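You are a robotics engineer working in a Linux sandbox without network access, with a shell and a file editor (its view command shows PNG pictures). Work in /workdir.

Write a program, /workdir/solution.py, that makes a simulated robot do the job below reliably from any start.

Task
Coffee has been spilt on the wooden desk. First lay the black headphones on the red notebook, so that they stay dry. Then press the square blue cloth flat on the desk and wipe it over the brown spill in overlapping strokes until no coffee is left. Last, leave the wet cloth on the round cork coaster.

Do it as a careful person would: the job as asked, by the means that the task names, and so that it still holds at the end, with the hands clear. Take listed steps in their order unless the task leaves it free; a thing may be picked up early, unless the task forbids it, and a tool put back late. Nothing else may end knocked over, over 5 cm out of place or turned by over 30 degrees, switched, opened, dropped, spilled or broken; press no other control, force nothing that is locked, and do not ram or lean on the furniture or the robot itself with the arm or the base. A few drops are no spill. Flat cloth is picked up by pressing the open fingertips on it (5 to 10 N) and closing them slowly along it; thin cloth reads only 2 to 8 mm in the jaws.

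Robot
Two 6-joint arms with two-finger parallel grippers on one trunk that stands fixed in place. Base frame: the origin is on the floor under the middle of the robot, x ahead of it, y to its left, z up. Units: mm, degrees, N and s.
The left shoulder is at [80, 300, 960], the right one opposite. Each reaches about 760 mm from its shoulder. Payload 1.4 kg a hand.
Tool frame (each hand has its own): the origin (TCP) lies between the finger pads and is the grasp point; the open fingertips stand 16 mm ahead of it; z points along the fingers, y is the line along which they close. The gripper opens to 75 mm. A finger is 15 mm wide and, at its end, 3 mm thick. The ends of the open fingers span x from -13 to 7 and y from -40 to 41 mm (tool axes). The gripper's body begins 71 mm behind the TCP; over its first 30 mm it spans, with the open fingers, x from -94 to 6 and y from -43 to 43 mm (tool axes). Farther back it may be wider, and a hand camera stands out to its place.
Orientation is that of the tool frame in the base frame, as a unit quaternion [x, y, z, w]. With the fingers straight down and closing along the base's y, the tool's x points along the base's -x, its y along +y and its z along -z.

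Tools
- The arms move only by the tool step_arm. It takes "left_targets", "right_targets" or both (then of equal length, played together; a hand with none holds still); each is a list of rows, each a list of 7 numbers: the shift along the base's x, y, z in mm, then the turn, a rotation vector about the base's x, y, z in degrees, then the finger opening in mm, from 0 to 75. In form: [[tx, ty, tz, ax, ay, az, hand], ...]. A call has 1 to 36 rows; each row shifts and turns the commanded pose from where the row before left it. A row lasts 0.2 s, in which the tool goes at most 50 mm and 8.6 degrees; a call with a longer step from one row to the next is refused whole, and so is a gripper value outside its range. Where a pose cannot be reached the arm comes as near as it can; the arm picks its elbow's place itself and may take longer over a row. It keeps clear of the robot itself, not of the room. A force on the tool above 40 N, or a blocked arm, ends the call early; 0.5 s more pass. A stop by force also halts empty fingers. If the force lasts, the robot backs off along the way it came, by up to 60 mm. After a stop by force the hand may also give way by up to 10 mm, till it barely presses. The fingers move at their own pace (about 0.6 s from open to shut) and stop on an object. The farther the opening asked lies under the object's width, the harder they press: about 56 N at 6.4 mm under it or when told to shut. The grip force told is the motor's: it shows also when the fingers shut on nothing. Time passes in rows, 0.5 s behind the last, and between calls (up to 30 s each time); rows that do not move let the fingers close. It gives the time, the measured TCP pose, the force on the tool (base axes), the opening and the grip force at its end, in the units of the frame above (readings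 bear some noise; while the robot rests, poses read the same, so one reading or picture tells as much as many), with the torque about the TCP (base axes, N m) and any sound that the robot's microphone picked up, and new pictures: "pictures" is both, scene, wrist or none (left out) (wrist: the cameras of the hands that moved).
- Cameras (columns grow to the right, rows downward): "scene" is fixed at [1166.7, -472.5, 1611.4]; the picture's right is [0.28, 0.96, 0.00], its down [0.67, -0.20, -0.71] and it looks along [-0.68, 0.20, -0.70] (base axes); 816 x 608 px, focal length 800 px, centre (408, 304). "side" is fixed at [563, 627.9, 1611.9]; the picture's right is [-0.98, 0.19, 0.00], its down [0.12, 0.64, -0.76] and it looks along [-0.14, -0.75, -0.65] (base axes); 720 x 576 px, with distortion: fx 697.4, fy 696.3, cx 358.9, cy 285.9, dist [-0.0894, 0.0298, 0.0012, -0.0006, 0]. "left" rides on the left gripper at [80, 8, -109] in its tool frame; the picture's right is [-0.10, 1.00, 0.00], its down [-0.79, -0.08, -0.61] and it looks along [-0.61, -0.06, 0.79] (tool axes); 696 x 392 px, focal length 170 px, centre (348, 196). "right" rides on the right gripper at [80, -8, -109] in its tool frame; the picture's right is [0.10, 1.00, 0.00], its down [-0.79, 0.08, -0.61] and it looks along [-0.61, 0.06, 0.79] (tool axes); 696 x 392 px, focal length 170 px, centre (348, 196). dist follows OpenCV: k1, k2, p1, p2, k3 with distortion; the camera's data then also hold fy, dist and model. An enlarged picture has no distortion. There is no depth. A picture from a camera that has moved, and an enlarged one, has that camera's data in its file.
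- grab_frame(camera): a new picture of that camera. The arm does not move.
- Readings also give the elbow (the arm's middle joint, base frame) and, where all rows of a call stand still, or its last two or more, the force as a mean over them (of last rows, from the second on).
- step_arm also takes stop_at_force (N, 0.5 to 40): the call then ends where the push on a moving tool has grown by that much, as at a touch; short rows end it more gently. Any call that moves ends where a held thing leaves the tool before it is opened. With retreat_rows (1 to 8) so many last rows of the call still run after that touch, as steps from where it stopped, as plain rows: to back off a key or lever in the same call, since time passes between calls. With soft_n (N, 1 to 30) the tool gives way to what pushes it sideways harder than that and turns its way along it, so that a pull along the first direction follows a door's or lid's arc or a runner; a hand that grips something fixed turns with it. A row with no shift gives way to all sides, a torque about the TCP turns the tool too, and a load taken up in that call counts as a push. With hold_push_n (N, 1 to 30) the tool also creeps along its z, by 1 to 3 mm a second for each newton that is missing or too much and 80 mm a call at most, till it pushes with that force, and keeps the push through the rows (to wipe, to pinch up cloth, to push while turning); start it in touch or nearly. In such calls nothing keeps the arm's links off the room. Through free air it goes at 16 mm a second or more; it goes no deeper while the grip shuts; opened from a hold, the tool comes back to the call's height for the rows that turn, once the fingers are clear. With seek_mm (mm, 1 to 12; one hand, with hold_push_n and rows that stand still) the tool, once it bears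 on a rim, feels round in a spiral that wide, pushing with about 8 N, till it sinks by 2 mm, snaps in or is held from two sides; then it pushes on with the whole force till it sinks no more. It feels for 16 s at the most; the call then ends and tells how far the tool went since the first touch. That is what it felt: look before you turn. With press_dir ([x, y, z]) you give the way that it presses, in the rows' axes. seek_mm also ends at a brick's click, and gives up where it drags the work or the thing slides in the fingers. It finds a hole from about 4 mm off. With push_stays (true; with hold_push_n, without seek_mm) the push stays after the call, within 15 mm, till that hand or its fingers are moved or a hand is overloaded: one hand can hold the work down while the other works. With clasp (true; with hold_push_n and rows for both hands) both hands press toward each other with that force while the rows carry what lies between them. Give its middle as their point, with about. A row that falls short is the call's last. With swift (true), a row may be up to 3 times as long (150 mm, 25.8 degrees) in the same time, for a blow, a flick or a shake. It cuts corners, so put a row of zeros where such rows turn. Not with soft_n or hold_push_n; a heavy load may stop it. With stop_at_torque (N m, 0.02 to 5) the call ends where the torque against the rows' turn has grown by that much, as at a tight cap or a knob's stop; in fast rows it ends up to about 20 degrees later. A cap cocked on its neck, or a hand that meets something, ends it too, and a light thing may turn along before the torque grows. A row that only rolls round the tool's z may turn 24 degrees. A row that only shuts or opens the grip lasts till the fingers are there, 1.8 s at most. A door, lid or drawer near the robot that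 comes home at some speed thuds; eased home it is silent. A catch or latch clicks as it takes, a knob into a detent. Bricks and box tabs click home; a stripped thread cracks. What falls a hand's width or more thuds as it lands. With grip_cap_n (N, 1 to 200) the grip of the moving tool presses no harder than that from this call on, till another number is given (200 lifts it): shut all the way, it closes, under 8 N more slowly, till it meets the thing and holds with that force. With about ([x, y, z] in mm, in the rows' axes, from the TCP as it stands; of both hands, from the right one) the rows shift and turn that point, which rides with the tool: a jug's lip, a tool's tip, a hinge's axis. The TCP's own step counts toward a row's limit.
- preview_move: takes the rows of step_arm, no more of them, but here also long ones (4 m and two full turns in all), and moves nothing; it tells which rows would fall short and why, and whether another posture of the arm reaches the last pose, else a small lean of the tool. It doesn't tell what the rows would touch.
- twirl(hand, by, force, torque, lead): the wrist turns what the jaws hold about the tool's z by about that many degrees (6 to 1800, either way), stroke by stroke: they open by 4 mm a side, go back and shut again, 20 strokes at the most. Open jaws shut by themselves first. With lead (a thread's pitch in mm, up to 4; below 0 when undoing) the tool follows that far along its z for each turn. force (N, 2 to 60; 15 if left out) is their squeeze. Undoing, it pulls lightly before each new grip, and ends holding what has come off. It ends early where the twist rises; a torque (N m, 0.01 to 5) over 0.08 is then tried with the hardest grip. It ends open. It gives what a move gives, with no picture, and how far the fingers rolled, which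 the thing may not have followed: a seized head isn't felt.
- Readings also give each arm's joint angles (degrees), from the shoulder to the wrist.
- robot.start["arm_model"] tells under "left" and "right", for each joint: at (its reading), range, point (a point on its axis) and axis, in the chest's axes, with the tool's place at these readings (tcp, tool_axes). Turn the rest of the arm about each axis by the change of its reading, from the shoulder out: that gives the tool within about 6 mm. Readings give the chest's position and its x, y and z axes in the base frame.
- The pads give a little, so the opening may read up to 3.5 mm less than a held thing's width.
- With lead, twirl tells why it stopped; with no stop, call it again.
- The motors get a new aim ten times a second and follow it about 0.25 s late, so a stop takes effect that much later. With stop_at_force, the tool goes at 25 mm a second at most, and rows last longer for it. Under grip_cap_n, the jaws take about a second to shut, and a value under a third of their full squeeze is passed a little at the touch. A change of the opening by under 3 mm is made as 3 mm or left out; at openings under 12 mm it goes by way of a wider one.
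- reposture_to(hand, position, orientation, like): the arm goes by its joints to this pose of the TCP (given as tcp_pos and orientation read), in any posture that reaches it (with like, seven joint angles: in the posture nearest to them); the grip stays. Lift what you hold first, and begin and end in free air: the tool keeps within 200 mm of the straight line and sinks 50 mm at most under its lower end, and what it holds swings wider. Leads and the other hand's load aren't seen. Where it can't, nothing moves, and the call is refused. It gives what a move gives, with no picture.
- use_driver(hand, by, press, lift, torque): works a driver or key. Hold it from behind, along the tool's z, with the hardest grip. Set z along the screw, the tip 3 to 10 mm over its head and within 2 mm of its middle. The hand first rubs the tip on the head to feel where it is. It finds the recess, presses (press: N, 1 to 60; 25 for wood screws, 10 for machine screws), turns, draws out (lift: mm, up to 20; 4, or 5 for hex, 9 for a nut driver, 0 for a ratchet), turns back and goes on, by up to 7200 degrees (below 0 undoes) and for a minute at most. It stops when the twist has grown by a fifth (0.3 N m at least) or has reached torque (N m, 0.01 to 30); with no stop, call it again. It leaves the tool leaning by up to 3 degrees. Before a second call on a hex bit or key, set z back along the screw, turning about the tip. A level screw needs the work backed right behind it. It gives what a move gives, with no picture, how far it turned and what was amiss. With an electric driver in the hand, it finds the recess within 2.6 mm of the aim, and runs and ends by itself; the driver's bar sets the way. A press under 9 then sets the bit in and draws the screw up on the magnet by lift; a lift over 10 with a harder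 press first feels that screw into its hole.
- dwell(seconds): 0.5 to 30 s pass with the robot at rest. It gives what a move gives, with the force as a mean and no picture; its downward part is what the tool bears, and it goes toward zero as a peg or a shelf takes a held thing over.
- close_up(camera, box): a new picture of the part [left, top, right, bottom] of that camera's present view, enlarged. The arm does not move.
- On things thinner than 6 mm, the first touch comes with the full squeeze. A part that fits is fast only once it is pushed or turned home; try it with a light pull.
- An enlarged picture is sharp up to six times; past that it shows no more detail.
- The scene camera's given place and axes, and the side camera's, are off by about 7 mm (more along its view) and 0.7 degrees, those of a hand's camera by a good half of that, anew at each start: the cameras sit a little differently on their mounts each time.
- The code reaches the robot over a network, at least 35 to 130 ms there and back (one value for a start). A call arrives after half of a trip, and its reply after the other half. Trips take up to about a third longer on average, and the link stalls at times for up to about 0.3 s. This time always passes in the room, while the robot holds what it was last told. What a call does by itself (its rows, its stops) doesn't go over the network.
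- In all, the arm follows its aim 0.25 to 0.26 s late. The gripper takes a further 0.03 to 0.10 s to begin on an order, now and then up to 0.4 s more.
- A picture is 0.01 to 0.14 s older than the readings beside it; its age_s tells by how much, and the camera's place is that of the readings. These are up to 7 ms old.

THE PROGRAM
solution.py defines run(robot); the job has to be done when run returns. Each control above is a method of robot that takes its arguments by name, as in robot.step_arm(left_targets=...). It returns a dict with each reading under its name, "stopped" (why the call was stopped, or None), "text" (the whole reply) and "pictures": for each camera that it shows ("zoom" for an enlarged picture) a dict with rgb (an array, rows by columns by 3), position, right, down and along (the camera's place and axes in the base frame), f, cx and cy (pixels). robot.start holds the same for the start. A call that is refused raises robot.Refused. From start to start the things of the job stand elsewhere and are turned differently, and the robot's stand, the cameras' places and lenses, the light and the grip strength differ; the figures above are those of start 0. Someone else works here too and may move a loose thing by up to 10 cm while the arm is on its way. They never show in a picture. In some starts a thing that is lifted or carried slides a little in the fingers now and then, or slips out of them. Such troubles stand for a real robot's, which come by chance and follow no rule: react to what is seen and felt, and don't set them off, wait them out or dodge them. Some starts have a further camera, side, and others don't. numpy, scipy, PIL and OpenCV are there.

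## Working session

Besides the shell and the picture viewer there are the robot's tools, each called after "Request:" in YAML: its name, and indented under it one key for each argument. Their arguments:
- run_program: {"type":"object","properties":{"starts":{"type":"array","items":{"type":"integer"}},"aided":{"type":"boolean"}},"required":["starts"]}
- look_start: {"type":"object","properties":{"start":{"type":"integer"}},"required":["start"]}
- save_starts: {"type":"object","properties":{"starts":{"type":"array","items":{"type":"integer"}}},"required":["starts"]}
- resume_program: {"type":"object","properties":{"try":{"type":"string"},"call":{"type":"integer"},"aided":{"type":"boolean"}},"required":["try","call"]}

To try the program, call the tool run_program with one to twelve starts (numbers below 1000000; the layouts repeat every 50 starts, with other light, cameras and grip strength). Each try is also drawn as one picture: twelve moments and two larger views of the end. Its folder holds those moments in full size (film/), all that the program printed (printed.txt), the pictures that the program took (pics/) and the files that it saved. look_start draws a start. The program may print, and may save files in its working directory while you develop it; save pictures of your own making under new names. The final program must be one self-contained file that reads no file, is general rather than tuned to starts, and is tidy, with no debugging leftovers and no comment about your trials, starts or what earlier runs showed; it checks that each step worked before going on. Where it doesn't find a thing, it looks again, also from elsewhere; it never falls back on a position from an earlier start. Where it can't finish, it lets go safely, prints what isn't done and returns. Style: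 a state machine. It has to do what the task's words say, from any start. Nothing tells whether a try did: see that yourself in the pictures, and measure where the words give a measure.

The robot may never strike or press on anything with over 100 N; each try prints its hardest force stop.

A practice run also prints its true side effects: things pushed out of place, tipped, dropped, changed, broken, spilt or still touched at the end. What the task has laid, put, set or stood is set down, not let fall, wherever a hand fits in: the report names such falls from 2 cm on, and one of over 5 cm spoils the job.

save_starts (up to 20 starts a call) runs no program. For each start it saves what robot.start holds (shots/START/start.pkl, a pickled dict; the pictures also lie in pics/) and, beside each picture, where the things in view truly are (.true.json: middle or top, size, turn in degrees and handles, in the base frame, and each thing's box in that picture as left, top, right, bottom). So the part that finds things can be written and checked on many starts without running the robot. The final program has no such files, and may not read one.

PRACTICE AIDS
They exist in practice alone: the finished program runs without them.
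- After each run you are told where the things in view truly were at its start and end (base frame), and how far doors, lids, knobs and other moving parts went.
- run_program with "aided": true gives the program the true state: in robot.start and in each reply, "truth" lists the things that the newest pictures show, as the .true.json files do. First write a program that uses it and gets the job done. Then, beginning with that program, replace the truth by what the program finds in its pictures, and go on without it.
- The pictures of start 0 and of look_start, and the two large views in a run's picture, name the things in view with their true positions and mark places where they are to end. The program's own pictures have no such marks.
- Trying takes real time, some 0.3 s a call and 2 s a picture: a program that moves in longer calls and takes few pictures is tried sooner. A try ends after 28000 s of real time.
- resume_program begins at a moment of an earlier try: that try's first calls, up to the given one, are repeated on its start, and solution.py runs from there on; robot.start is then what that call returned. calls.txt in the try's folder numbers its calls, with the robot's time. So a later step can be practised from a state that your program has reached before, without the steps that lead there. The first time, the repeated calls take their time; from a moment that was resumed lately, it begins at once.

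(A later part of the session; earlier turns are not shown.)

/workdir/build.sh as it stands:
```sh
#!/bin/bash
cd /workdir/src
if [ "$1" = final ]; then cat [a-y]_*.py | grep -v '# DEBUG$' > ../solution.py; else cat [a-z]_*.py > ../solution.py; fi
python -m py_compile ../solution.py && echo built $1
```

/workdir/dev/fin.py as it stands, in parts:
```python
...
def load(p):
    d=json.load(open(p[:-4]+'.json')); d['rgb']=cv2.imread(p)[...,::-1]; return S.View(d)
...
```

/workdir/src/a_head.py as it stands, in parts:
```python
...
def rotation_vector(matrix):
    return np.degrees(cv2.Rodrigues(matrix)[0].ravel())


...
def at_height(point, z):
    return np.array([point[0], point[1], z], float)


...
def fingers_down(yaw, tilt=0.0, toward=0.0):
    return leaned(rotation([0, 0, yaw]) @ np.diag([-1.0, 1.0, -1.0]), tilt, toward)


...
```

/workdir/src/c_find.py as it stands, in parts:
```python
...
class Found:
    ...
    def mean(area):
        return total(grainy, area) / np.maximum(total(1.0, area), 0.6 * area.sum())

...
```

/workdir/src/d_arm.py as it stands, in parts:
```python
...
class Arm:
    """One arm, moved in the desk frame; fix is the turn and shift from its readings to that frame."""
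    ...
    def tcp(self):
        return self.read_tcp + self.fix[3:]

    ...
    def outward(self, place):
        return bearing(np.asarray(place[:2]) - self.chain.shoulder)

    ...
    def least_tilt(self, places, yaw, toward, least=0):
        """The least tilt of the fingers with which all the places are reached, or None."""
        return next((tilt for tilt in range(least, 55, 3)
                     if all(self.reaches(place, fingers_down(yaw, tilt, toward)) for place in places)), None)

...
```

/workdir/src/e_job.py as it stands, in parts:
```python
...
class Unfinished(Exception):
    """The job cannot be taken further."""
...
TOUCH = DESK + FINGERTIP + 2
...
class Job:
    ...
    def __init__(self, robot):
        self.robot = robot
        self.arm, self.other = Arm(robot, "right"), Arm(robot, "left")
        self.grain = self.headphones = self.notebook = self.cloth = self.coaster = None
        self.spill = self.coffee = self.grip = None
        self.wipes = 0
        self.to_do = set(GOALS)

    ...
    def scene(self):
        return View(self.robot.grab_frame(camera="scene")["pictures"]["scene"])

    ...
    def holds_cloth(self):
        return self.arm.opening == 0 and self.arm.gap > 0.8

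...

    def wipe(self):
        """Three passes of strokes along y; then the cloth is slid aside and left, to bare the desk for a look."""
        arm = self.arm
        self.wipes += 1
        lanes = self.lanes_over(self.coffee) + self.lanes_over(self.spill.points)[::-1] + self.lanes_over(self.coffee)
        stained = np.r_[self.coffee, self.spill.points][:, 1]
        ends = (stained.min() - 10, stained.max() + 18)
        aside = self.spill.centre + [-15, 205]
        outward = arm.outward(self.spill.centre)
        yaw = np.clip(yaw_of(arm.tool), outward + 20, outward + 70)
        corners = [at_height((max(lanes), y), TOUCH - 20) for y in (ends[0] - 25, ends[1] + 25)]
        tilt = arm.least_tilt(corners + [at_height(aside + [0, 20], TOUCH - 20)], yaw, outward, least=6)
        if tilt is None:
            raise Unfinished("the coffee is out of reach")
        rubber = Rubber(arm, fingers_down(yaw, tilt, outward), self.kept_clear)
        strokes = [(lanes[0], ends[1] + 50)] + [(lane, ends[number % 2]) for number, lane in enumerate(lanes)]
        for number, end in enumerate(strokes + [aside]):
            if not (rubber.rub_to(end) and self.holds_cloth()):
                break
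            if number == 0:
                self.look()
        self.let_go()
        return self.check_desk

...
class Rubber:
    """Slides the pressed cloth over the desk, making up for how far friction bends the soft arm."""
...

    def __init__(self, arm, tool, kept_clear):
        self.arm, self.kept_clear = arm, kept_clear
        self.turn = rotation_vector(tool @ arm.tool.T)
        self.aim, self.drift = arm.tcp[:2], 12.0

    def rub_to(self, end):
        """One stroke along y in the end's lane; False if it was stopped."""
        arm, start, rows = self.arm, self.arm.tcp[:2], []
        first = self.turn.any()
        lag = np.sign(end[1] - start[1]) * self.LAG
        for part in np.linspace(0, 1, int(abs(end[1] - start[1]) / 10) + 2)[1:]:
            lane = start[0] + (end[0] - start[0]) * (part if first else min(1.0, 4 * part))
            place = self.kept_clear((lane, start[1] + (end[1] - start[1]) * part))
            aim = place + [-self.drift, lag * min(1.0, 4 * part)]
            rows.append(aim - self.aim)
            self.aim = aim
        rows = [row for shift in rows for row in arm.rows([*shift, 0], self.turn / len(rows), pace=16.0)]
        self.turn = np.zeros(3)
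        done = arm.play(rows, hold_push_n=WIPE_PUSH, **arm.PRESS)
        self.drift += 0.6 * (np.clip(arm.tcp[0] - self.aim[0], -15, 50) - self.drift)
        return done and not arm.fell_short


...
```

Request:
run_program:
  starts: [7035,35,85]
  aided: true

```text
start 7035: the program ran to its end; ended at 295 s after 159 calls; force stops 0; side effects: none; picture: runs/024_start7035/film.png
truly, at the start (base frame, mm): headphones middle [771.0, -345.0, 862.0], turned -90.0 degrees; notebook middle [723.0, -127.0, 826.0], turned 95.0 degrees; cleaning cloth middle [473.0, 198.0, 821.0], its own corners [[363.0, 298.0, 821.0], [376.0, 91.0, 821.0], [575.0, 101.0, 821.0], [562.0, 308.0, 822.0]], 100% lying open; coaster middle [376.0, -297.0, 823.0], turned -112.0 degrees; memory card middle [635.0, 120.0, 825.0], turned -82.0 degrees; memory card middle [635.0, 160.0, 825.0], turned -89.0 degrees; card tray middle [635.0, 160.0, 825.0], turned -90.0 degrees; foam windscreen middle [532.0, -685.0, 1249.0], turned -162.0 degrees; memory card middle [635.0, 200.0, 825.0], turned -96.0 degrees; microphone middle [568.0, -686.0, 1200.0], turned to 0.0 degrees (shut 0.0, open 25.0); usb stick middle [631.0, 270.0, 824.0], turned -90.0 degrees
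truly, at the end (base frame, mm): headphones middle [732.0, -150.0, 875.0], turned -108.0 degrees; notebook middle [723.0, -127.0, 826.0], turned 95.0 degrees; cleaning cloth middle [368.0, -308.0, 835.0], its own corners [[414.0, -213.0, 821.0], [309.0, -312.0, 793.0], [364.0, -330.0, 827.0], [376.0, -274.0, 828.0]], 28% lying open; coaster middle [376.0, -297.0, 823.0], turned -112.0 degrees
truly, parts that move: microphone turns from 0 (shut) to 25 (open) degrees: 0 at the start, 0 to 0 on the way, 0 at the end; ctrl key slides from 0 (shut) to 2 (open) mm: -0 at the start, -0 to -0 on the way, -0 at the end; fn key slides from 0 (shut) to 2 (open) mm: -0 at the start, -0 to -0 on the way, -0 at the end; alt key slides from 0 (shut) to 2 (open) mm: -0 at the start, -0 to -0 on the way, -0 at the end; shift key slides from 0 (shut) to 2 (open) mm: -0 at the start, -0 to -0 on the way, -0 at the end; microphone yoke turns from 0 (shut) to 35 (open) degrees: 0 at the start, 0 to 0 on the way, 0 at the end; caps key slides from 0 (shut) to 2 (open) mm: -0 at the start, -0 to -0 on the way, -0 at the end; tab key slides from 0 (shut) to 2 (open) mm: -0 at the start, -0 to -0 on the way, -0 at the end
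The job is done.
survey grasp_hea lay_headp check_hea take_clot wipe check_des take_clot wipe check_des take_clot wipe check_des take_clot wipe check_des put_cloth coil_clot check_all

start 35: the program ran to its end; ended at 233 s after 128 calls; force stops 0; side effects: none; picture: runs/024_start35/film.png
truly, at the start (base frame, mm): headphones middle [771.0, -345.0, 862.0], turned -90.0 degrees; notebook middle [723.0, -127.0, 826.0], turned 95.0 degrees; cleaning cloth middle [473.0, 198.0, 821.0], its own corners [[363.0, 298.0, 821.0], [376.0, 91.0, 821.0], [575.0, 101.0, 821.0], [562.0, 308.0, 822.0]], 100% lying open; coaster middle [376.0, -297.0, 823.0], turned -112.0 degrees; memory card middle [635.0, 120.0, 825.0], turned -82.0 degrees; memory card middle [635.0, 160.0, 825.0], turned -89.0 degrees; card tray middle [635.0, 160.0, 825.0], turned -90.0 degrees; memory card middle [635.0, 200.0, 825.0], turned -96.0 degrees
truly, at the end (base frame, mm): headphones middle [733.0, -117.0, 875.0], turned -104.0 degrees; notebook middle [723.0, -127.0, 826.0], turned 95.0 degrees; cleaning cloth middle [366.0, -302.0, 840.0], its own corners [[416.0, -295.0, 827.0], [354.0, -268.0, 827.0], [337.0, -285.0, 827.0], [405.0, -338.0, 828.0]], 21% lying open; coaster middle [376.0, -297.0, 823.0], turned -112.0 degrees
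truly, parts that move: microphone turns from 0 (shut) to 25 (open) degrees: 0 at the start, 0 to 0 on the way, 0 at the end; ctrl key slides from 0 (shut) to 2 (open) mm: -0 at the start, -0 to -0 on the way, -0 at the end; fn key slides from 0 (shut) to 2 (open) mm: -0 at the start, -0 to -0 on the way, -0 at the end; alt key slides from 0 (shut) to 2 (open) mm: -0 at the start, -0 to -0 on the way, -0 at the end; microphone yoke turns from 0 (shut) to 35 (open) degrees: 0 at the start, 0 to 0 on the way, 0 at the end; shift key slides from 0 (shut) to 2 (open) mm: -0 at the start, -0 to -0 on the way, -0 at the end; letter z key slides from 0 (shut) to 2 (open) mm: -0 at the start, -0 to -0 on the way, -0 at the end; caps key slides from 0 (shut) to 2 (open) mm: -0 at the start, -0 to -0 on the way, -0 at the end
The job is done.
survey grasp_hea lay_headp check_hea take_clot take_clot wipe check_des take_clot wipe check_des put_cloth coil_clot check_all

start 85: the program ran to its end; ended at 245 s after 129 calls; force stops 0; side effects: none; picture: runs/024_start85/film.png
truly, at the start (base frame, mm): headphones middle [771.0, -345.0, 862.0], turned -90.0 degrees; notebook middle [723.0, -127.0, 826.0], turned 95.0 degrees; cleaning cloth middle [473.0, 198.0, 821.0], its own corners [[363.0, 298.0, 821.0], [376.0, 91.0, 821.0], [575.0, 101.0, 821.0], [562.0, 308.0, 822.0]], 100% lying open; coaster middle [376.0, -297.0, 823.0], turned -112.0 degrees; memory card middle [635.0, 120.0, 825.0], turned -82.0 degrees; memory card middle [635.0, 160.0, 825.0], turned -89.0 degrees; card tray middle [635.0, 160.0, 825.0], turned -90.0 degrees; memory card middle [635.0, 200.0, 825.0], turned -96.0 degrees; foam windscreen middle [532.0, -685.0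, 1249.0], turned -162.0 degrees; microphone middle [568.0, -686.0, 1200.0], turned to 0.0 degrees (shut 0.0, open 25.0); usb stick middle [631.0, 270.0, 824.0], turned -90.0 degrees
truly, at the end (base frame, mm): headphones middle [738.0, -129.0, 875.0], turned -74.0 degrees; notebook middle [723.0, -127.0, 826.0], turned 95.0 degrees; cleaning cloth middle [369.0, -310.0, 840.0], its own corners [[395.0, -310.0, 829.0], [350.0, -260.0, 830.0], [332.0, -306.0, 829.0], [426.0, -304.0, 823.0]], 25% lying open; coaster middle [376.0, -297.0, 823.0], turned -112.0 degrees
truly, parts that move: microphone turns from 0 (shut) to 25 (open) degrees: 0 at the start, 0 to 0 on the way, 0 at the end; ctrl key slides from 0 (shut) to 2 (open) mm: -0 at the start, -0 to -0 on the way, -0 at the end; fn key slides from 0 (shut) to 2 (open) mm: -0 at the start, -0 to -0 on the way, -0 at the end; alt key slides from 0 (shut) to 2 (open) mm: -0 at the start, -0 to -0 on the way, -0 at the end; microphone yoke turns from 0 (shut) to 35 (open) degrees: 0 at the start, 0 to 0 on the way, 0 at the end; shift key slides from 0 (shut) to 2 (open) mm: -0 at the start, -0 to -0 on the way, -0 at the end; caps key slides from 0 (shut) to 2 (open) mm: -0 at the start, -0 to -0 on the way, -0 at the end; tab key slides from 0 (shut) to 2 (open) mm: -0 at the start, -0 to -0 on the way, -0 at the end
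The job is done.
survey grasp_hea lay_headp check_hea take_clot wipe check_des take_clot wipe check_des take_clot wipe check_des put_cloth coil_clot check_all
```

```bash
cd /workdir; awk '/STATE take_cloth/{p=1} /STATE put_cloth/{p=0} p' runs/024_start7035/log.txt | grep -v "TRUE\|grab_frame\|OTHER" | cut -c1-330 | head -62; echo ......; for s in 35 85; do echo == $s; grep "TEXT\|STATE\|STOP\|traces" runs/024_start$s/log.txt | cut -c1-330; done
```

```text
STATE take_cloth_to_wipe
   29 t=44.8 n=12 d=[-219, 13, 11] o=45 -> [405, -98, 973] yaw=-15 lean=[0.9, 1.0] F=[9, 4, 3] gap=44.5  
   30 t=48.0 n=13 d=[87, 191, -57] o=50 -> [491, 89, 922] yaw=63 lean=[13.5, 37.1] F=[-9, -6, -1] gap=50.6  
      fix [-2.4, -0.6, 1.0, 19.3, -8.4, -1.1] (53, 56)
      find_cloth: [487.2, 187.7] h=0 s=36369.00
   33 t=50.2 n=6 d=[23, 86, -47] o=50 -> [525, 167, 876] yaw=64 lean=[15.8, 38.3] F=[-12, -11, -1] gap=50.6  
   34 t=51.0 n=1 d=[-2, -4, -3] o=50 -> [524, 166, 872] yaw=63 lean=[16.0, 37.4] F=[3, 1, 1] gap=50.6  
      fix None (53, 56)
      fix None (53, 56)
   36 t=52.5 n=4 d=[-1, -2, -30] o=50 -> [522, 164, 845] yaw=63 lean=[15.7, 37.0] F=[2, 1, 2] gap=50.6  
   37 t=54.3 n=6 d=[0, 0, 0] o=50 -> [530, 171, 844] yaw=64 lean=[17.2, 38.6] F=[2, 3, 4] gap=50.6 [7.0] 
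   38 t=64.5 n=12 d=[0, 0, 0] o=0 -> [546, 191, 840] yaw=68 lean=[19.7, 42.8] F=[0, 1, 10] gap=1.9 [7.0] 
STATE wipe
   39 t=69.2 n=18 d=[-44, -179, 0] o=0 -> [527, 49, 844] yaw=76 lean=[40.9, 20.3] F=[-1, 0, 0] gap=1.9 [4.5] STOP stopped in row 18 (right hand): the arm was blocked; the commanded pose is now the measured one
      TEXT stopped in row 18 (right hand): the arm was blocked; the commanded pose is now the measured one
   40 t=70.2 n=1 d=[0, 0, 0] o=24 -> [529, 47, 845] yaw=76 lean=[41.4, 19.6] F=[1, 0, 1] gap=23.7  
   41 t=72.0 n=6 d=[0, 0, 35] o=45 -> [520, 39, 858] yaw=74 lean=[39.5, 18.3] F=[0, 0, -3] gap=44.5  
   42 t=74.8 n=11 d=[-96, -44, 90] o=45 -> [430, 1, 958] yaw=75 lean=[39.8, 19.2] F=[5, 4, 0] gap=44.5  
STATE check_desk
   43 t=76.8 n=7 d=[118, -81, 12] o=75 -> [544, -82, 975] yaw=19 lean=[25.2, 9.4] F=[-12, -5, -5] gap=74.9  
      fix [-1.9, 0.4, 2.0, 13.9, -4.1, 3.5] (108, 116)
      traces seen=1.00 2240 cells [500.3, -120.0]..[578.3, -42.0]
      find_cloth: [504.1, 86.9] h=0 s=37071.00
STATE take_cloth_to_wipe
   46 t=79.6 n=9 d=[-11, 78, -53] o=50 -> [531, -3, 928] yaw=74 lean=[5.3, 32.3] F=[1, 0, 0] gap=50.2  
      fix [-1.9, -0.4, 1.4, 20.2, -6.7, 1.5] (69, 75)
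      find_cloth: [503.9, 87.2] h=0 s=36846.00
   49 t=81.8 n=5 d=[3, 69, -54] o=50 -> [540, 65, 875] yaw=76 lean=[5.4, 33.4] F=[-13, -8, -2] gap=50.2  
      fix [-1.9, -0.5, 1.5, 20.3, -8.6, 0.9] (51, 55)
   51 t=83.5 n=5 d=[0, 0, -32] o=50 -> [544, 67, 844] yaw=77 lean=[6.7, 33.9] F=[3, 1, 1] gap=50.2  
   52 t=84.3 n=1 d=[-4, -3, -2] o=50 -> [543, 66, 844] yaw=77 lean=[7.0, 33.8] F=[4, 2, 2] gap=50.2  
   53 t=85.1 n=1 d=[-3, -3, -2] o=50 -> [538, 63, 844] yaw=76 lean=[6.1, 32.9] F=[-11, -7, 0] gap=50.2  
   54 t=86.9 n=6 d=[0, 0, 0] o=50 -> [542, 65, 843] yaw=76 lean=[7.0, 33.6] F=[3, 1, 4] gap=49.9 [7.0] 
   55 t=91.5 n=12 d=[0, 0, 0] o=0 -> [550, 73, 842] yaw=78 lean=[8.5, 35.8] F=[4, 2, 10] gap=2.6 [7.0] 
STATE wipe
   56 t=94.1 n=10 d=[-48, -61, 0] o=0 -> [517, 32, 840] yaw=85 lean=[38.6, 18.9] F=[3, 2, 6] gap=2.6 [4.5] 
      fix [-2.6, -0.3, 1.3, 16.3, -5.7, 5.4] (39, 39)
   58 t=98.3 n=17 d=[-2, -164, 0] o=0 -> [526, -116, 840] yaw=91 lean=[40.5, 20.7] F=[1, 6, 8] gap=2.6 [4.5] 
   59 t=101.7 n=14 d=[17, 150, 0] o=0 -> [530, -22, 843] yaw=80 lean=[40.0, 9.9] F=[-3, -7, 8] gap=2.6 [4.5] 
   60 t=105.5 n=16 d=[29, -150, 0] o=0 -> [565, -123, 842] yaw=89 lean=[39.8, 18.9] F=[0, 6, 8] gap=2.6 [4.5] 
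   61 t=108.8 n=14 d=[-6, 150, 0] o=0 -> [552, -20, 843] yaw=81 lean=[39.9, 10.4] F=[-3, -7, 9] gap=2.6 [4.5] 
   62 t=113.1 n=16 d=[-19, -150, 0] o=0 -> [554, -109, 849] yaw=93 lean=[42.0, 22.1] F=[0, 0, 0] gap=2.6 [4.5] STOP stopped in row 16 (right hand): the arm was blocked; the commanded pose is now the measured one
      TEXT stopped in row 16 (right hand): the arm was blocked; the commanded pose is now the measured one
   63 t=114.1 n=1 d=[0, 0, 0] o=24 -> [556, -112, 852] yaw=93 lean=[42.4, 21.1] F=[1, 1, 2] gap=24.3  
   64 t=115.9 n=6 d=[0, 0, 35] o=45 -> [546, -116, 866] yaw=91 lean=[40.8, 20.1] F=[0, 1, -4] gap=44.5  
   65 t=118.5 n=10 d=[-91, -45, 77] o=45 -> [460, -159, 952] yaw=91 lean=[41.3, 20.4] F=[4, 4, 0] gap=44.5  
STATE check_desk
   66 t=121.1 n=10 d=[88, 79, 18] o=75 -> [545, -80, 973] yaw=20 lean=[22.8, 7.9] F=[-12, -5, -4] gap=74.9  
      fix [-1.8, 0.7, 2.1, 14.2, -3.2, 4.8] (117, 124)
      traces seen=0.00 None
   69 t=123.4 n=7 d=[-45, -32, -3] o=75 -> [500, -110, 961] yaw=-21 lean=[7.8, 2.0] F=[2, 1, 0] gap=74.9  
      fix [-1.3, 0.8, 2.3, 14.1, -1.1, 5.1] (159, 172)
      traces seen=0.00 None
      find_cloth: [537.0, -59.9] h=0 s=22536.00
STATE take_cloth_to_wipe
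   72 t=127.2 n=12 d=[45, -9, -20] o=50 -> [543, -118, 945] yaw=62 lean=[5.7, 19.0] F=[4, 1, 1] gap=49.0  
      fix [-1.3, 0.3, 2.2, 19.4, -2.5, 4.5] (79, 85)
      find_cloth: [537.7, -59.5] h=0 s=22329.00
   75 t=129.3 n=5 d=[14, 39, -72] o=50 -> [563, -83, 881] yaw=64 lean=[7.5, 17.1] F=[4, 1, 1] gap=49.0  
   76 t=130.1 n=1 d=[-1, 3, -8] o=50 -> [562, -80, 872] yaw=64 lean=[7.2, 16.1] F=[-7, -4, -1] gap=49.0  
      fix [-1.5, 0.5, 2.0, 20.4, -5.4, 4.8] (59, 62)
   78 t=131.6 n=4 d=[-2, 2, -31] o=50 -> [562, -81, 845] yaw=63 lean=[7.3, 15.7] F=[9, 3, 5] gap=49.0  
......
== 35
STATE survey
STATE grasp_headphones
STATE lay_headphones
STATE check_headphones
STATE take_cloth_to_wipe
STATE take_cloth_to_wipe
STATE wipe
   60 t=99.4 n=19 d=[-4, -162, 0] o=0 -> [521, -135, 842] yaw=84 lean=[42.4, 20.1] F=[0, 0, 0] gap=1.7 [4.5] STOP stopped in row 19 (right hand): the arm was blocked; the commanded pose is now the measured one
      TEXT stopped in row 19 (right hand): the arm was blocked; the commanded pose is now the measured one
STATE check_desk
      traces seen=0.00 None
      traces seen=0.00 None
STATE take_cloth_to_wipe
STATE wipe
STATE check_desk
      traces seen=1.00 None
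STATE put_cloth_away
STATE coil_cloth
STATE check_all
      traces seen=1.00 None
== 85
STATE survey
STATE grasp_headphones
STATE lay_headphones
STATE check_headphones
STATE take_cloth_to_wipe
STATE wipe
   40 t=66.9 n=18 d=[-44, -178, 0] o=0 -> [515, 31, 838] yaw=75 lean=[40.3, 18.5] F=[0, 0, 1] gap=2.2 [4.5] STOP stopped in row 18 (right hand): the arm was blocked; the commanded pose is now the measured one
      TEXT stopped in row 18 (right hand): the arm was blocked; the commanded pose is now the measured one
STATE check_desk
      traces seen=1.00 2286 cells [484.2, -139.1]..[562.2, -52.1]
STATE take_cloth_to_wipe
   54 t=86.3 n=12 d=[0, 0, 0] o=0 -> [548, 53, 838] yaw=77 lean=[9.4, 36.6] F=[4, 3, 1] gap=4.9 [7.0] STOP stopped in row 11 (right hand): the held thing left the tool; the commanded pose is now the measured one
      TEXT stopped in row 11 (right hand): the held thing left the tool; the commanded pose is now the measured one
STATE wipe
   61 t=108.0 n=15 d=[-21, -154, 0] o=0 -> [536, -116, 834] yaw=98 lean=[42.3, 24.0] F=[0, -1, 0] gap=2.2 [4.5] STOP stopped in row 15 (right hand): the arm was blocked; the commanded pose is now the measured one
      TEXT stopped in row 15 (right hand): the arm was blocked; the commanded pose is now the measured one
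STATE check_desk
      traces seen=0.00 None
      traces seen=0.00 None
STATE take_cloth_to_wipe
STATE wipe
STATE check_desk
      traces seen=1.00 None
STATE put_cloth_away
STATE coil_cloth
STATE check_all
      traces seen=1.00 None
```

```bash
cd /workdir/dev; cat > tilt.py <<'E'
from off import *
import pickle
st=pickle.load(open(sorted(glob.glob('/workdir/shots/*/start.pkl'))[0],'rb'))
class R: start=st
arm=Arm(R,'right')
for cx,cy in ((323,48),(323,148),(373,98),(373,148),(423,98),(423,148),(423,198),(473,98),(473,148),(473,198)):
    sp=np.array([cx+48.,cy-280]); out=arm.outward(sp); aside=sp+[-15,205]; s=''
    for dy in (20,45,70):
        yaw=out+dy; corners=[at_height((sp[0]+25,y),TOUCH-20) for y in (sp[1]-75,sp[1]+83)]; A=at_height(aside+[0,20],TOUCH-20)
        s+=f" | yaw+{dy}: old {arm.least_tilt(corners+[A],yaw,out,6)} strokes {arm.least_tilt(corners,yaw,out,6)} aside {arm.least_tilt([A],yaw,arm.outward(aside),6)}"
    print(cx,cy,s)
E
python tilt.py; cd ..; for r in runs/020_* runs/016_*; do echo -n "$(basename $r) "; awk '/STATE wipe/{p=1} /STATE check_desk/{p=0} p' $r/log.txt | grep "\[4.5\]" | sed -n '3,4p' | sed 's/.*-> //' | cut -c1-62 | tr '\n' '|'; echo; done
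```

```text
323 48  | yaw+20: old 6 strokes 6 aside 6 | yaw+45: old 6 strokes 6 aside 6 | yaw+70: old 6 strokes 6 aside 6
323 148  | yaw+20: old 6 strokes 6 aside 6 | yaw+45: old 6 strokes 6 aside 6 | yaw+70: old 6 strokes 6 aside 6
373 98  | yaw+20: old 6 strokes 6 aside 6 | yaw+45: old 6 strokes 6 aside 6 | yaw+70: old 6 strokes 6 aside 6
373 148  | yaw+20: old 15 strokes 6 aside 15 | yaw+45: old 15 strokes 6 aside 15 | yaw+70: old 12 strokes 6 aside 12
423 98  | yaw+20: old 15 strokes 6 aside 15 | yaw+45: old 15 strokes 6 aside 15 | yaw+70: old 12 strokes 6 aside 12
423 148  | yaw+20: old 24 strokes 9 aside 21 | yaw+45: old 24 strokes 9 aside 21 | yaw+70: old 21 strokes 6 aside 18
423 198  | yaw+20: old 33 strokes 15 aside 30 | yaw+45: old 33 strokes 15 aside 30 | yaw+70: old 30 strokes 9 aside 27
473 98  | yaw+20: old 24 strokes 15 aside 24 | yaw+45: old 24 strokes 12 aside 24 | yaw+70: old 24 strokes 9 aside 21
473 148  | yaw+20: old 33 strokes 21 aside 30 | yaw+45: old 33 strokes 18 aside 30 | yaw+70: old 30 strokes 15 aside 27
473 198  | yaw+20: old 42 strokes 24 aside 39 | yaw+45: old 42 strokes 24 aside 39 | yaw+70: old 39 strokes 21 aside 36
020_start103 [468, -77, 835] yaw=84 lean=[23.5, 0.5] F=[-4, -9, 8] gap=2.3 |[506, -184, 835] yaw=89 lean=[24.1, 8.6] F=[3, 5, 7] gap=2.2 [|
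020_start50 [438, -124, 835] yaw=74 lean=[18.8, -5.1] F=[-5, -8, 8] gap=1.|[475, -226, 830] yaw=77 lean=[19.9, 1.7] F=[3, 5, 7] gap=1.7 [|
020_start51 [441, -107, 845] yaw=83 lean=[15.2, -2.1] F=[-4, -8, 8] gap=2.|[483, -221, 844] yaw=86 lean=[16.6, 4.5] F=[4, 6, 6] gap=2.2 [|
020_start52 [441, -86, 836] yaw=87 lean=[26.6, -0.4] F=[-2, -7, 9] gap=2.2|[480, -194, 836] yaw=92 lean=[27.4, 8.2] F=[2, 6, 7] gap=2.2 [|
020_start54 [448, -107, 832] yaw=65 lean=[24.3, 0.1] F=[-3, -6, 8] gap=2.2|[488, -205, 833] yaw=68 lean=[24.9, 7.9] F=[2, 5, 7] gap=2.2 [|
020_start56 [346, -165, 838] yaw=84 lean=[6.6, -2.6] F=[-2, -5, 8] gap=2.3|[384, -290, 835] yaw=86 lean=[8.1, 2.7] F=[3, 5, 7] gap=2.5 [4|
020_start58 [411, -155, 835] yaw=83 lean=[7.3, -2.3] F=[-2, -6, 7] gap=2.3|[447, -258, 836] yaw=85 lean=[8.2, 3.6] F=[2, 4, 7] gap=2.3 [4|
020_start66 [403, -62, 836] yaw=91 lean=[13.4, -0.3] F=[-3, -8, 7] gap=2.6|[443, -157, 838] yaw=94 lean=[14.9, 7.3] F=[2, 5, 7] gap=2.4 [|
020_start71 [444, -110, 841] yaw=83 lean=[19.1, -1.1] F=[-4, -7, 8] gap=1.|[480, -219, 841] yaw=87 lean=[20.1, 6.3] F=[2, 6, 6] gap=1.9 [|
020_start76 [409, -157, 840] yaw=78 lean=[2.5, -4.7] F=[-3, -5, 7] gap=1.6|[450, -263, 837] yaw=79 lean=[4.4, 1.1] F=[4, 5, 7] gap=1.6 [4|
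016_start12 [449, -128, 839] yaw=82 lean=[12.5, -2.9] F=[-4, -10, 8] gap=1|[489, -235, 838] yaw=85 lean=[13.1, 4.4] F=[3, 4, 7] gap=1.9 [|
016_start13 [416, -90, 839] yaw=84 lean=[19.9, -0.1] F=[-4, -7, 8] gap=1.8|[459, -196, 835] yaw=88 lean=[21.0, 8.0] F=[2, 6, 7] gap=1.8 [|
016_start15 [405, -134, 844] yaw=83 lean=[4.7, -3.9] F=[-3, -6, 7] gap=1.6|[448, -242, 841] yaw=85 lean=[7.3, 2.5] F=[3, 5, 7] gap=1.6 [4|
016_start17 [387, -118, 839] yaw=87 lean=[6.6, -2.3] F=[-3, -6, 7] gap=2.2|[431, -231, 839] yaw=90 lean=[8.5, 4.2] F=[3, 5, 7] gap=2.2 [4|
016_start19 [414, -61, 834] yaw=90 lean=[11.0, 0.6] F=[-3, -7, 6] gap=1.8 |[456, -170, 835] yaw=94 lean=[13.0, 8.3] F=[2, 5, 8] gap=1.8 [|
016_start22 [408, -186, 839] yaw=78 lean=[6.3, -2.9] F=[-4, -6, 6] gap=2.0|[445, -298, 837] yaw=79 lean=[7.1, 3.2] F=[4, 5, 8] gap=2.0 [4|
016_start23 [348, -89, 837] yaw=94 lean=[5.6, -2.5] F=[-3, -6, 7] gap=1.9 |[392, -187, 836] yaw=96 lean=[7.0, 6.2] F=[2, 5, 8] gap=1.9 [4|
016_start24 [395, -131, 842] yaw=86 lean=[4.7, -3.2] F=[-3, -7, 6] gap=1.9|[439, -232, 843] yaw=88 lean=[6.7, 4.0] F=[0, 5, 8] gap=1.9 [4|
```

```bash
cd /workdir; python - <<'E'
def edit(p,pairs):
    s=open(p).read()
    for a,b in pairs:
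        assert s.count(a)==1,(a,s.count(a)); s=s.replace(a,b)
    open(p,'w').write(s)
edit('src/e_job.py',[
('''    def wipe(self):
''','''    def wiping_pose(self, places, yaw):
        """The most upright orientation in which the pressed hand reaches the places; a leaning hand digs in."""
        outward = self.arm.outward(np.mean(places, 0))
        tilt = self.arm.least_tilt([at_height(place, TOUCH - 20) for place in places], yaw, outward, least=6)
        if tilt is None:
            raise Unfinished("the coffee is out of reach")
        return fingers_down(yaw, tilt, outward)

    def wipe(self):
'''),
('''        corners = [at_height((max(lanes), y), TOUCH - 20) for y in (ends[0] - 25, ends[1] + 25)]
        tilt = arm.least_tilt(corners + [at_height(aside + [0, 20], TOUCH - 20)], yaw, outward, least=6)
        if tilt is None:
            raise Unfinished("the coffee is out of reach")
        rubber = Rubber(arm, fingers_down(yaw, tilt, outward), self.kept_clear)
        strokes = [(lanes[0], ends[1] + 50)] + [(lane, ends[number % 2]) for number, lane in enumerate(lanes)]
        for number, end in enumerate(strokes + [aside]):
            if not (rubber.rub_to(end) and self.holds_cloth()):
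                break
''','''        way = [(lanes[0], ends[1] + 50)] + [(lane, ends[number % 2]) for number, lane in enumerate(lanes)]
        tool = self.wiping_pose([way[0], (max(lanes), ends[0] - 25), (max(lanes), ends[1] + 25)], yaw)
        strokes = [(end, tool) for end in way] + [(aside, self.wiping_pose([aside + [0, 20]], yaw))]
        rubber = Rubber(arm, self.kept_clear)
        for number, stroke in enumerate(strokes):
            if not (rubber.rub_to(*stroke, slanting=number == 0) and self.holds_cloth()):
                break
'''),
('''    def __init__(self, arm, tool, kept_clear):
        self.arm, self.kept_clear = arm, kept_clear
        self.turn = rotation_vector(tool @ arm.tool.T)
        self.aim, self.drift = arm.tcp[:2], 12.0

    def rub_to(self, end):
        """One stroke along y in the end's lane; False if it was stopped."""
        arm, start, rows = self.arm, self.arm.tcp[:2], []
        first = self.turn.any()
''','''    def __init__(self, arm, kept_clear):
        self.arm, self.kept_clear = arm, kept_clear
        self.aim, self.tool, self.drift = arm.tcp[:2], arm.tool, 12.0

    def rub_to(self, end, tool, slanting):
        """One stroke along y in the end's lane, or slanting into it; False if it was stopped."""
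        arm, start, shifts = self.arm, self.arm.tcp[:2], []
        turn, self.tool = rotation_vector(tool @ self.tool.T), tool
'''),
('(part if first else min(1.0, 4 * part))','(part if slanting else min(1.0, 4 * part))'),
('''            rows.append(aim - self.aim)
''','''            shifts.append(aim - self.aim)
'''),
('''        rows = [row for shift in rows for row in arm.rows([*shift, 0], self.turn / len(rows), pace=16.0)]
        self.turn = np.zeros(3)
''','''        rows = [row for shift in shifts for row in arm.rows([*shift, 0], turn / len(shifts), pace=16.0)]
'''),
])
E
./build.sh; python - <<'E'
import glob,json,re
# layouts by cloth place, from saved truths and run replies
out={}
for f in glob.glob('/workdir/shots/*/pics/*scene.true.json'):
    s=int(f.split('/')[3])%50; t=json.load(open(f)); t=t.get('things',t) if isinstance(t,dict) else t
    for x in t:
        if x['name']=='cleaning cloth': out[s]=x['centre'][:2]
print(sorted(out.items(),key=lambda k:-((k[1][0]-80)**2+(k[1][1]+300)**2))[:9])
E
```

```text
built
[(3, [423.0, 148.0]), (2, [423.0, 148.0]), (25, [423.0, 148.0]), (20, [423.0, 148.0]), (18, [423.0, 148.0]), (4, [423.0, 148.0]), (13, [373.0, 148.0]), (14, [373.0, 148.0]), (19, [373.0, 148.0])]
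```

Request:
run_program:
  starts: [7035,35,85,135,53,82]
  aided: true

```text
start 7035: the program ran to its end; ended at 193 s after 107 calls; force stops 0; side effects: none; picture: runs/025_start7035/film.png
truly, at the start (base frame, mm): headphones middle [771.0, -345.0, 862.0], turned -90.0 degrees; notebook middle [723.0, -127.0, 826.0], turned 95.0 degrees; cleaning cloth middle [473.0, 198.0, 821.0], its own corners [[363.0, 298.0, 821.0], [376.0, 91.0, 821.0], [575.0, 101.0, 821.0], [562.0, 308.0, 822.0]], 100% lying open; coaster middle [376.0, -297.0, 823.0], turned -112.0 degrees; memory card middle [635.0, 120.0, 825.0], turned -82.0 degrees; memory card middle [635.0, 160.0, 825.0], turned -89.0 degrees; card tray middle [635.0, 160.0, 825.0], turned -90.0 degrees; foam windscreen middle [532.0, -685.0, 1249.0], turned -162.0 degrees; memory card middle [635.0, 200.0, 825.0], turned -96.0 degrees; microphone middle [568.0, -686.0, 1200.0], turned to 0.0 degrees (shut 0.0, open 25.0); usb stick middle [631.0, 270.0, 824.0], turned -90.0 degrees
truly, at the end (base frame, mm): headphones middle [724.0, -147.0, 875.0], turned -109.0 degrees; notebook middle [723.0, -127.0, 826.0], turned 95.0 degrees; cleaning cloth middle [359.0, -307.0, 837.0], its own corners [[390.0, -263.0, 830.0], [308.0, -312.0, 790.0], [347.0, -343.0, 823.0], [394.0, -303.0, 827.0]], 20% lying open; coaster middle [376.0, -297.0, 823.0], turned -112.0 degrees
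truly, parts that move: microphone turns from 0 (shut) to 25 (open) degrees: 0 at the start, 0 to 0 on the way, 0 at the end; ctrl key slides from 0 (shut) to 2 (open) mm: -0 at the start, -0 to -0 on the way, -0 at the end; fn key slides from 0 (shut) to 2 (open) mm: -0 at the start, -0 to -0 on the way, -0 at the end; alt key slides from 0 (shut) to 2 (open) mm: -0 at the start, -0 to -0 on the way, -0 at the end; shift key slides from 0 (shut) to 2 (open) mm: -0 at the start, -0 to -0 on the way, -0 at the end; microphone yoke turns from 0 (shut) to 35 (open) degrees: 0 at the start, 0 to 0 on the way, 0 at the end; caps key slides from 0 (shut) to 2 (open) mm: -0 at the start, -0 to -0 on the way, -0 at the end; tab key slides from 0 (shut) to 2 (open) mm: -0 at the start, -0 to -0 on the way, -0 at the end
The job is done.
survey grasp_hea check_hea grasp_hea lay_headp check_hea take_clot wipe check_des put_cloth coil_clot check_all

start 35: the program ran to its end; ended at 185 s after 98 calls; force stops 0; side effects: none; picture: runs/025_start35/film.png
truly, at the start (base frame, mm): headphones middle [771.0, -345.0, 862.0], turned -90.0 degrees; notebook middle [723.0, -127.0, 826.0], turned 95.0 degrees; cleaning cloth middle [473.0, 198.0, 821.0], its own corners [[363.0, 298.0, 821.0], [376.0, 91.0, 821.0], [575.0, 101.0, 821.0], [562.0, 308.0, 822.0]], 100% lying open; coaster middle [376.0, -297.0, 823.0], turned -112.0 degrees; memory card middle [635.0, 120.0, 825.0], turned -82.0 degrees; memory card middle [635.0, 160.0, 825.0], turned -89.0 degrees; card tray middle [635.0, 160.0, 825.0], turned -90.0 degrees; memory card middle [635.0, 200.0, 825.0], turned -96.0 degrees
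truly, at the end (base frame, mm): headphones middle [733.0, -135.0, 875.0], turned -86.0 degrees; notebook middle [723.0, -127.0, 826.0], turned 95.0 degrees; cleaning cloth middle [366.0, -320.0, 840.0], its own corners [[393.0, -272.0, 829.0], [338.0, -332.0, 822.0], [379.0, -317.0, 827.0], [410.0, -292.0, 827.0]], 21% lying open; coaster middle [376.0, -297.0, 823.0], turned -112.0 degrees
truly, parts that move: microphone turns from 0 (shut) to 25 (open) degrees: 0 at the start, 0 to 0 on the way, 0 at the end; ctrl key slides from 0 (shut) to 2 (open) mm: -0 at the start, -0 to -0 on the way, -0 at the end; fn key slides from 0 (shut) to 2 (open) mm: -0 at the start, -0 to -0 on the way, -0 at the end; alt key slides from 0 (shut) to 2 (open) mm: -0 at the start, -0 to -0 on the way, -0 at the end; microphone yoke turns from 0 (shut) to 35 (open) degrees: 0 at the start, 0 to 0 on the way, 0 at the end; shift key slides from 0 (shut) to 2 (open) mm: -0 at the start, -0 to -0 on the way, -0 at the end; letter z key slides from 0 (shut) to 2 (open) mm: -0 at the start, -0 to -0 on the way, -0 at the end; caps key slides from 0 (shut) to 2 (open) mm: -0 at the start, -0 to -0 on the way, -0 at the end
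The job is done.
survey grasp_hea check_hea grasp_hea lay_headp check_hea take_clot wipe check_des put_cloth coil_clot check_all

start 85: the program ran to its end; ended at 164 s after 89 calls; force stops 0; side effects: none; picture: runs/025_start85/film.png
truly, at the start (base frame, mm): headphones middle [771.0, -345.0, 862.0], turned -90.0 degrees; notebook middle [723.0, -127.0, 826.0], turned 95.0 degrees; cleaning cloth middle [473.0, 198.0, 821.0], its own corners [[363.0, 298.0, 821.0], [376.0, 91.0, 821.0], [575.0, 101.0, 821.0], [562.0, 308.0, 822.0]], 100% lying open; coaster middle [376.0, -297.0, 823.0], turned -112.0 degrees; memory card middle [635.0, 120.0, 825.0], turned -82.0 degrees; memory card middle [635.0, 160.0, 825.0], turned -89.0 degrees; card tray middle [635.0, 160.0, 825.0], turned -90.0 degrees; memory card middle [635.0, 200.0, 825.0], turned -96.0 degrees; foam windscreen middle [532.0, -685.0, 1249.0], turned -162.0 degrees; microphone middle [568.0, -686.0, 1200.0], turned to 0.0 degrees (shut 0.0, open 25.0); usb stick middle [631.0, 270.0, 824.0], turned -90.0 degrees
truly, at the end (base frame, mm): headphones middle [727.0, -119.0, 875.0], turned -64.0 degrees; notebook middle [723.0, -127.0, 826.0], turned 95.0 degrees; cleaning cloth middle [378.0, -315.0, 838.0], its own corners [[358.0, -256.0, 832.0], [316.0, -331.0, 815.0], [354.0, -346.0, 821.0], [416.0, -341.0, 823.0]], 31% lying open; coaster middle [376.0, -297.0, 823.0], turned -112.0 degrees
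truly, parts that move: microphone turns from 0 (shut) to 25 (open) degrees: 0 at the start, 0 to 0 on the way, 0 at the end; ctrl key slides from 0 (shut) to 2 (open) mm: -0 at the start, -0 to -0 on the way, -0 at the end; fn key slides from 0 (shut) to 2 (open) mm: -0 at the start, -0 to -0 on the way, -0 at the end; alt key slides from 0 (shut) to 2 (open) mm: -0 at the start, -0 to -0 on the way, -0 at the end; microphone yoke turns from 0 (shut) to 35 (open) degrees: 0 at the start, 0 to 0 on the way, 0 at the end; shift key slides from 0 (shut) to 2 (open) mm: -0 at the start, -0 to -0 on the way, -0 at the end; caps key slides from 0 (shut) to 2 (open) mm: -0 at the start, -0 to -0 on the way, -0 at the end; tab key slides from 0 (shut) to 2 (open) mm: -0 at the start, -0 to -0 on the way, -0 at the end
The job is done.
survey grasp_hea lay_headp check_hea take_clot wipe check_des put_cloth coil_clot check_all

start 135: the program ran to its end; ended at 179 s after 91 calls; force stops 0; side effects: none; picture: runs/025_start135/film.png
truly, at the start (base frame, mm): headphones middle [771.0, -345.0, 862.0], turned -90.0 degrees; notebook middle [723.0, -127.0, 826.0], turned 95.0 degrees; cleaning cloth middle [473.0, 198.0, 821.0], its own corners [[363.0, 298.0, 821.0], [376.0, 91.0, 821.0], [575.0, 101.0, 821.0], [562.0, 308.0, 822.0]], 100% lying open; coaster middle [376.0, -297.0, 823.0], turned -112.0 degrees; memory card middle [635.0, 120.0, 825.0], turned -82.0 degrees; memory card middle [635.0, 160.0, 825.0], turned -89.0 degrees; card tray middle [635.0, 160.0, 825.0], turned -90.0 degrees; memory card middle [635.0, 200.0, 825.0], turned -96.0 degrees
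truly, at the end (base frame, mm): headphones middle [731.0, -119.0, 875.0], turned -99.0 degrees; notebook middle [723.0, -127.0, 826.0], turned 95.0 degrees; cleaning cloth middle [356.0, -321.0, 840.0], its own corners [[389.0, -314.0, 827.0], [339.0, -338.0, 821.0], [331.0, -332.0, 822.0], [326.0, -294.0, 826.0]], 21% lying open; coaster middle [376.0, -297.0, 823.0], turned -112.0 degrees
truly, parts that move: microphone turns from 0 (shut) to 25 (open) degrees: 0 at the start, 0 to 0 on the way, 0 at the end; ctrl key slides from 0 (shut) to 2 (open) mm: -0 at the start, -0 to -0 on the way, -0 at the end; fn key slides from 0 (shut) to 2 (open) mm: -0 at the start, -0 to -0 on the way, -0 at the end; alt key slides from 0 (shut) to 2 (open) mm: -0 at the start, -0 to -0 on the way, -0 at the end; shift key slides from 0 (shut) to 2 (open) mm: -0 at the start, -0 to -0 on the way, -0 at the end; microphone yoke turns from 0 (shut) to 35 (open) degrees: 0 at the start, 0 to 0 on the way, 0 at the end; letter z key slides from 0 (shut) to 2 (open) mm: -0 at the start, -0 to -0 on the way, -0 at the end; caps key slides from 0 (shut) to 2 (open) mm: -0 at the start, -0 to -0 on the way, -0 at the end
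The job is done.
survey grasp_hea lay_headp check_hea take_clot wipe check_des put_cloth coil_clot check_all

start 53: the program ran to its end; ended at 181 s after 88 calls; force stops 0; side effects: none; picture: runs/025_start53/film.png
truly, at the start (base frame, mm): headphones middle [721.0, -395.0, 862.0], turned -90.0 degrees; notebook middle [686.0, -125.0, 826.0], turned 85.0 degrees; cleaning cloth middle [423.0, 148.0, 821.0], its own corners [[313.0, 248.0, 821.0], [326.0, 41.0, 821.0], [525.0, 51.0, 821.0], [512.0, 258.0, 822.0]], 100% lying open; coaster middle [449.0, -310.0, 823.0], turned 99.0 degrees; usb stick middle [586.0, 265.0, 824.0], turned -78.0 degrees; usb stick middle [581.0, 220.0, 824.0], turned -90.0 degrees; memory card middle [585.0, 150.0, 825.0], turned -96.0 degrees; memory card middle [585.0, 110.0, 825.0], turned -89.0 degrees; card tray middle [585.0, 110.0, 825.0], turned -90.0 degrees; memory card middle [585.0, 70.0, 825.0], turned -82.0 degrees; pen middle [655.0, 200.0, 825.0], turned -83.0 degrees; foam windscreen middle [482.0, -735.0, 1249.0], turned -162.0 degrees; microphone middle [518.0, -736.0, 1200.0], turned to 0.0 degrees (shut 0.0, open 25.0); spare windscreen middle [705.0, 310.0, 868.0], turned -90.0 degrees
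truly, at the end (base frame, mm): headphones middle [696.0, -143.0, 875.0], turned -125.0 degrees; notebook middle [686.0, -125.0, 826.0], turned 85.0 degrees; cleaning cloth middle [441.0, -311.0, 840.0], its own corners [[478.0, -246.0, 822.0], [420.0, -247.0, 821.0], [410.0, -332.0, 827.0], [463.0, -360.0, 828.0]], 27% lying open; coaster middle [449.0, -310.0, 823.0], turned 100.0 degrees
truly, parts that move: microphone turns from 0 (shut) to 25 (open) degrees: 0 at the start, 0 to 0 on the way, 0 at the end; ctrl key slides from 0 (shut) to 2 (open) mm: -0 at the start, -0 to -0 on the way, -0 at the end; fn key slides from 0 (shut) to 2 (open) mm: -0 at the start, -0 to -0 on the way, -0 at the end; alt key slides from 0 (shut) to 2 (open) mm: -0 at the start, -0 to -0 on the way, -0 at the end; shift key slides from 0 (shut) to 2 (open) mm: -0 at the start, -0 to -0 on the way, -0 at the end; letter z key slides from 0 (shut) to 2 (open) mm: -0 at the start, -0 to -0 on the way, -0 at the end; caps key slides from 0 (shut) to 2 (open) mm: -0 at the start, -0 to -0 on the way, -0 at the end; letter x key slides from 0 (shut) to 2 (open) mm: -0 at the start, -0 to -0 on the way, -0 at the end
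The job is done.
survey grasp_hea lay_headp check_hea take_clot wipe check_des put_cloth coil_clot check_all

start 82: the program ran to its end; ended at 174 s after 101 calls; force stops 0; side effects: none; picture: runs/025_start82/film.png
truly, at the start (base frame, mm): headphones middle [721.0, -395.0, 862.0], turned -90.0 degrees; notebook middle [679.0, -163.0, 826.0], turned 80.0 degrees; cleaning cloth middle [423.0, 148.0, 821.0], its own corners [[313.0, 248.0, 821.0], [326.0, 41.0, 821.0], [525.0, 51.0, 821.0], [512.0, 258.0, 822.0]], 100% lying open; coaster middle [339.0, -360.0, 823.0], turned 31.0 degrees; usb stick middle [586.0, 265.0, 824.0], turned -78.0 degrees; usb stick middle [581.0, 220.0, 824.0], turned -90.0 degrees; memory card middle [585.0, 150.0, 825.0], turned -96.0 degrees; memory card middle [585.0, 110.0, 825.0], turned -89.0 degrees; card tray middle [585.0, 110.0, 825.0], turned -90.0 degrees; memory card middle [585.0, 70.0, 825.0], turned -82.0 degrees; pen middle [655.0, 200.0, 825.0], turned -83.0 degrees; spare windscreen middle [705.0, 310.0, 868.0], turned -90.0 degrees; foam windscreen middle [482.0, -735.0, 1249.0], turned -162.0 degrees; microphone middle [518.0, -736.0, 1200.0], turned to 0.0 degrees (shut 0.0, open 25.0)
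truly, at the end (base frame, mm): headphones middle [686.0, -164.0, 875.0], turned -111.0 degrees; notebook middle [679.0, -163.0, 826.0], turned 80.0 degrees; cleaning cloth middle [332.0, -361.0, 835.0], its own corners [[335.0, -263.0, 821.0], [269.0, -377.0, 804.0], [345.0, -391.0, 827.0], [358.0, -376.0, 827.0]], 30% lying open; coaster middle [339.0, -360.0, 823.0], turned 31.0 degrees
truly, parts that move: microphone turns from 0 (shut) to 25 (open) degrees: 0 at the start, 0 to 0 on the way, 0 at the end; ctrl key slides from 0 (shut) to 2 (open) mm: -0 at the start, -0 to -0 on the way, -0 at the end; fn key slides from 0 (shut) to 2 (open) mm: -0 at the start, -0 to -0 on the way, -0 at the end; shift key slides from 0 (shut) to 2 (open) mm: -0 at the start, -0 to -0 on the way, -0 at the end; alt key slides from 0 (shut) to 2 (open) mm: -0 at the start, -0 to -0 on the way, -0 at the end; caps key slides from 0 (shut) to 2 (open) mm: -0 at the start, -0 to -0 on the way, -0 at the end; letter z key slides from 0 (shut) to 2 (open) mm: -0 at the start, -0 to -0 on the way, -0 at the end; letter x key slides from 0 (shut) to 2 (open) mm: -0 at the start, -0 to -0 on the way, -0 at the end
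The job is done.
survey grasp_hea lay_headp check_hea take_clot wipe check_des put_cloth coil_clot check_all
```

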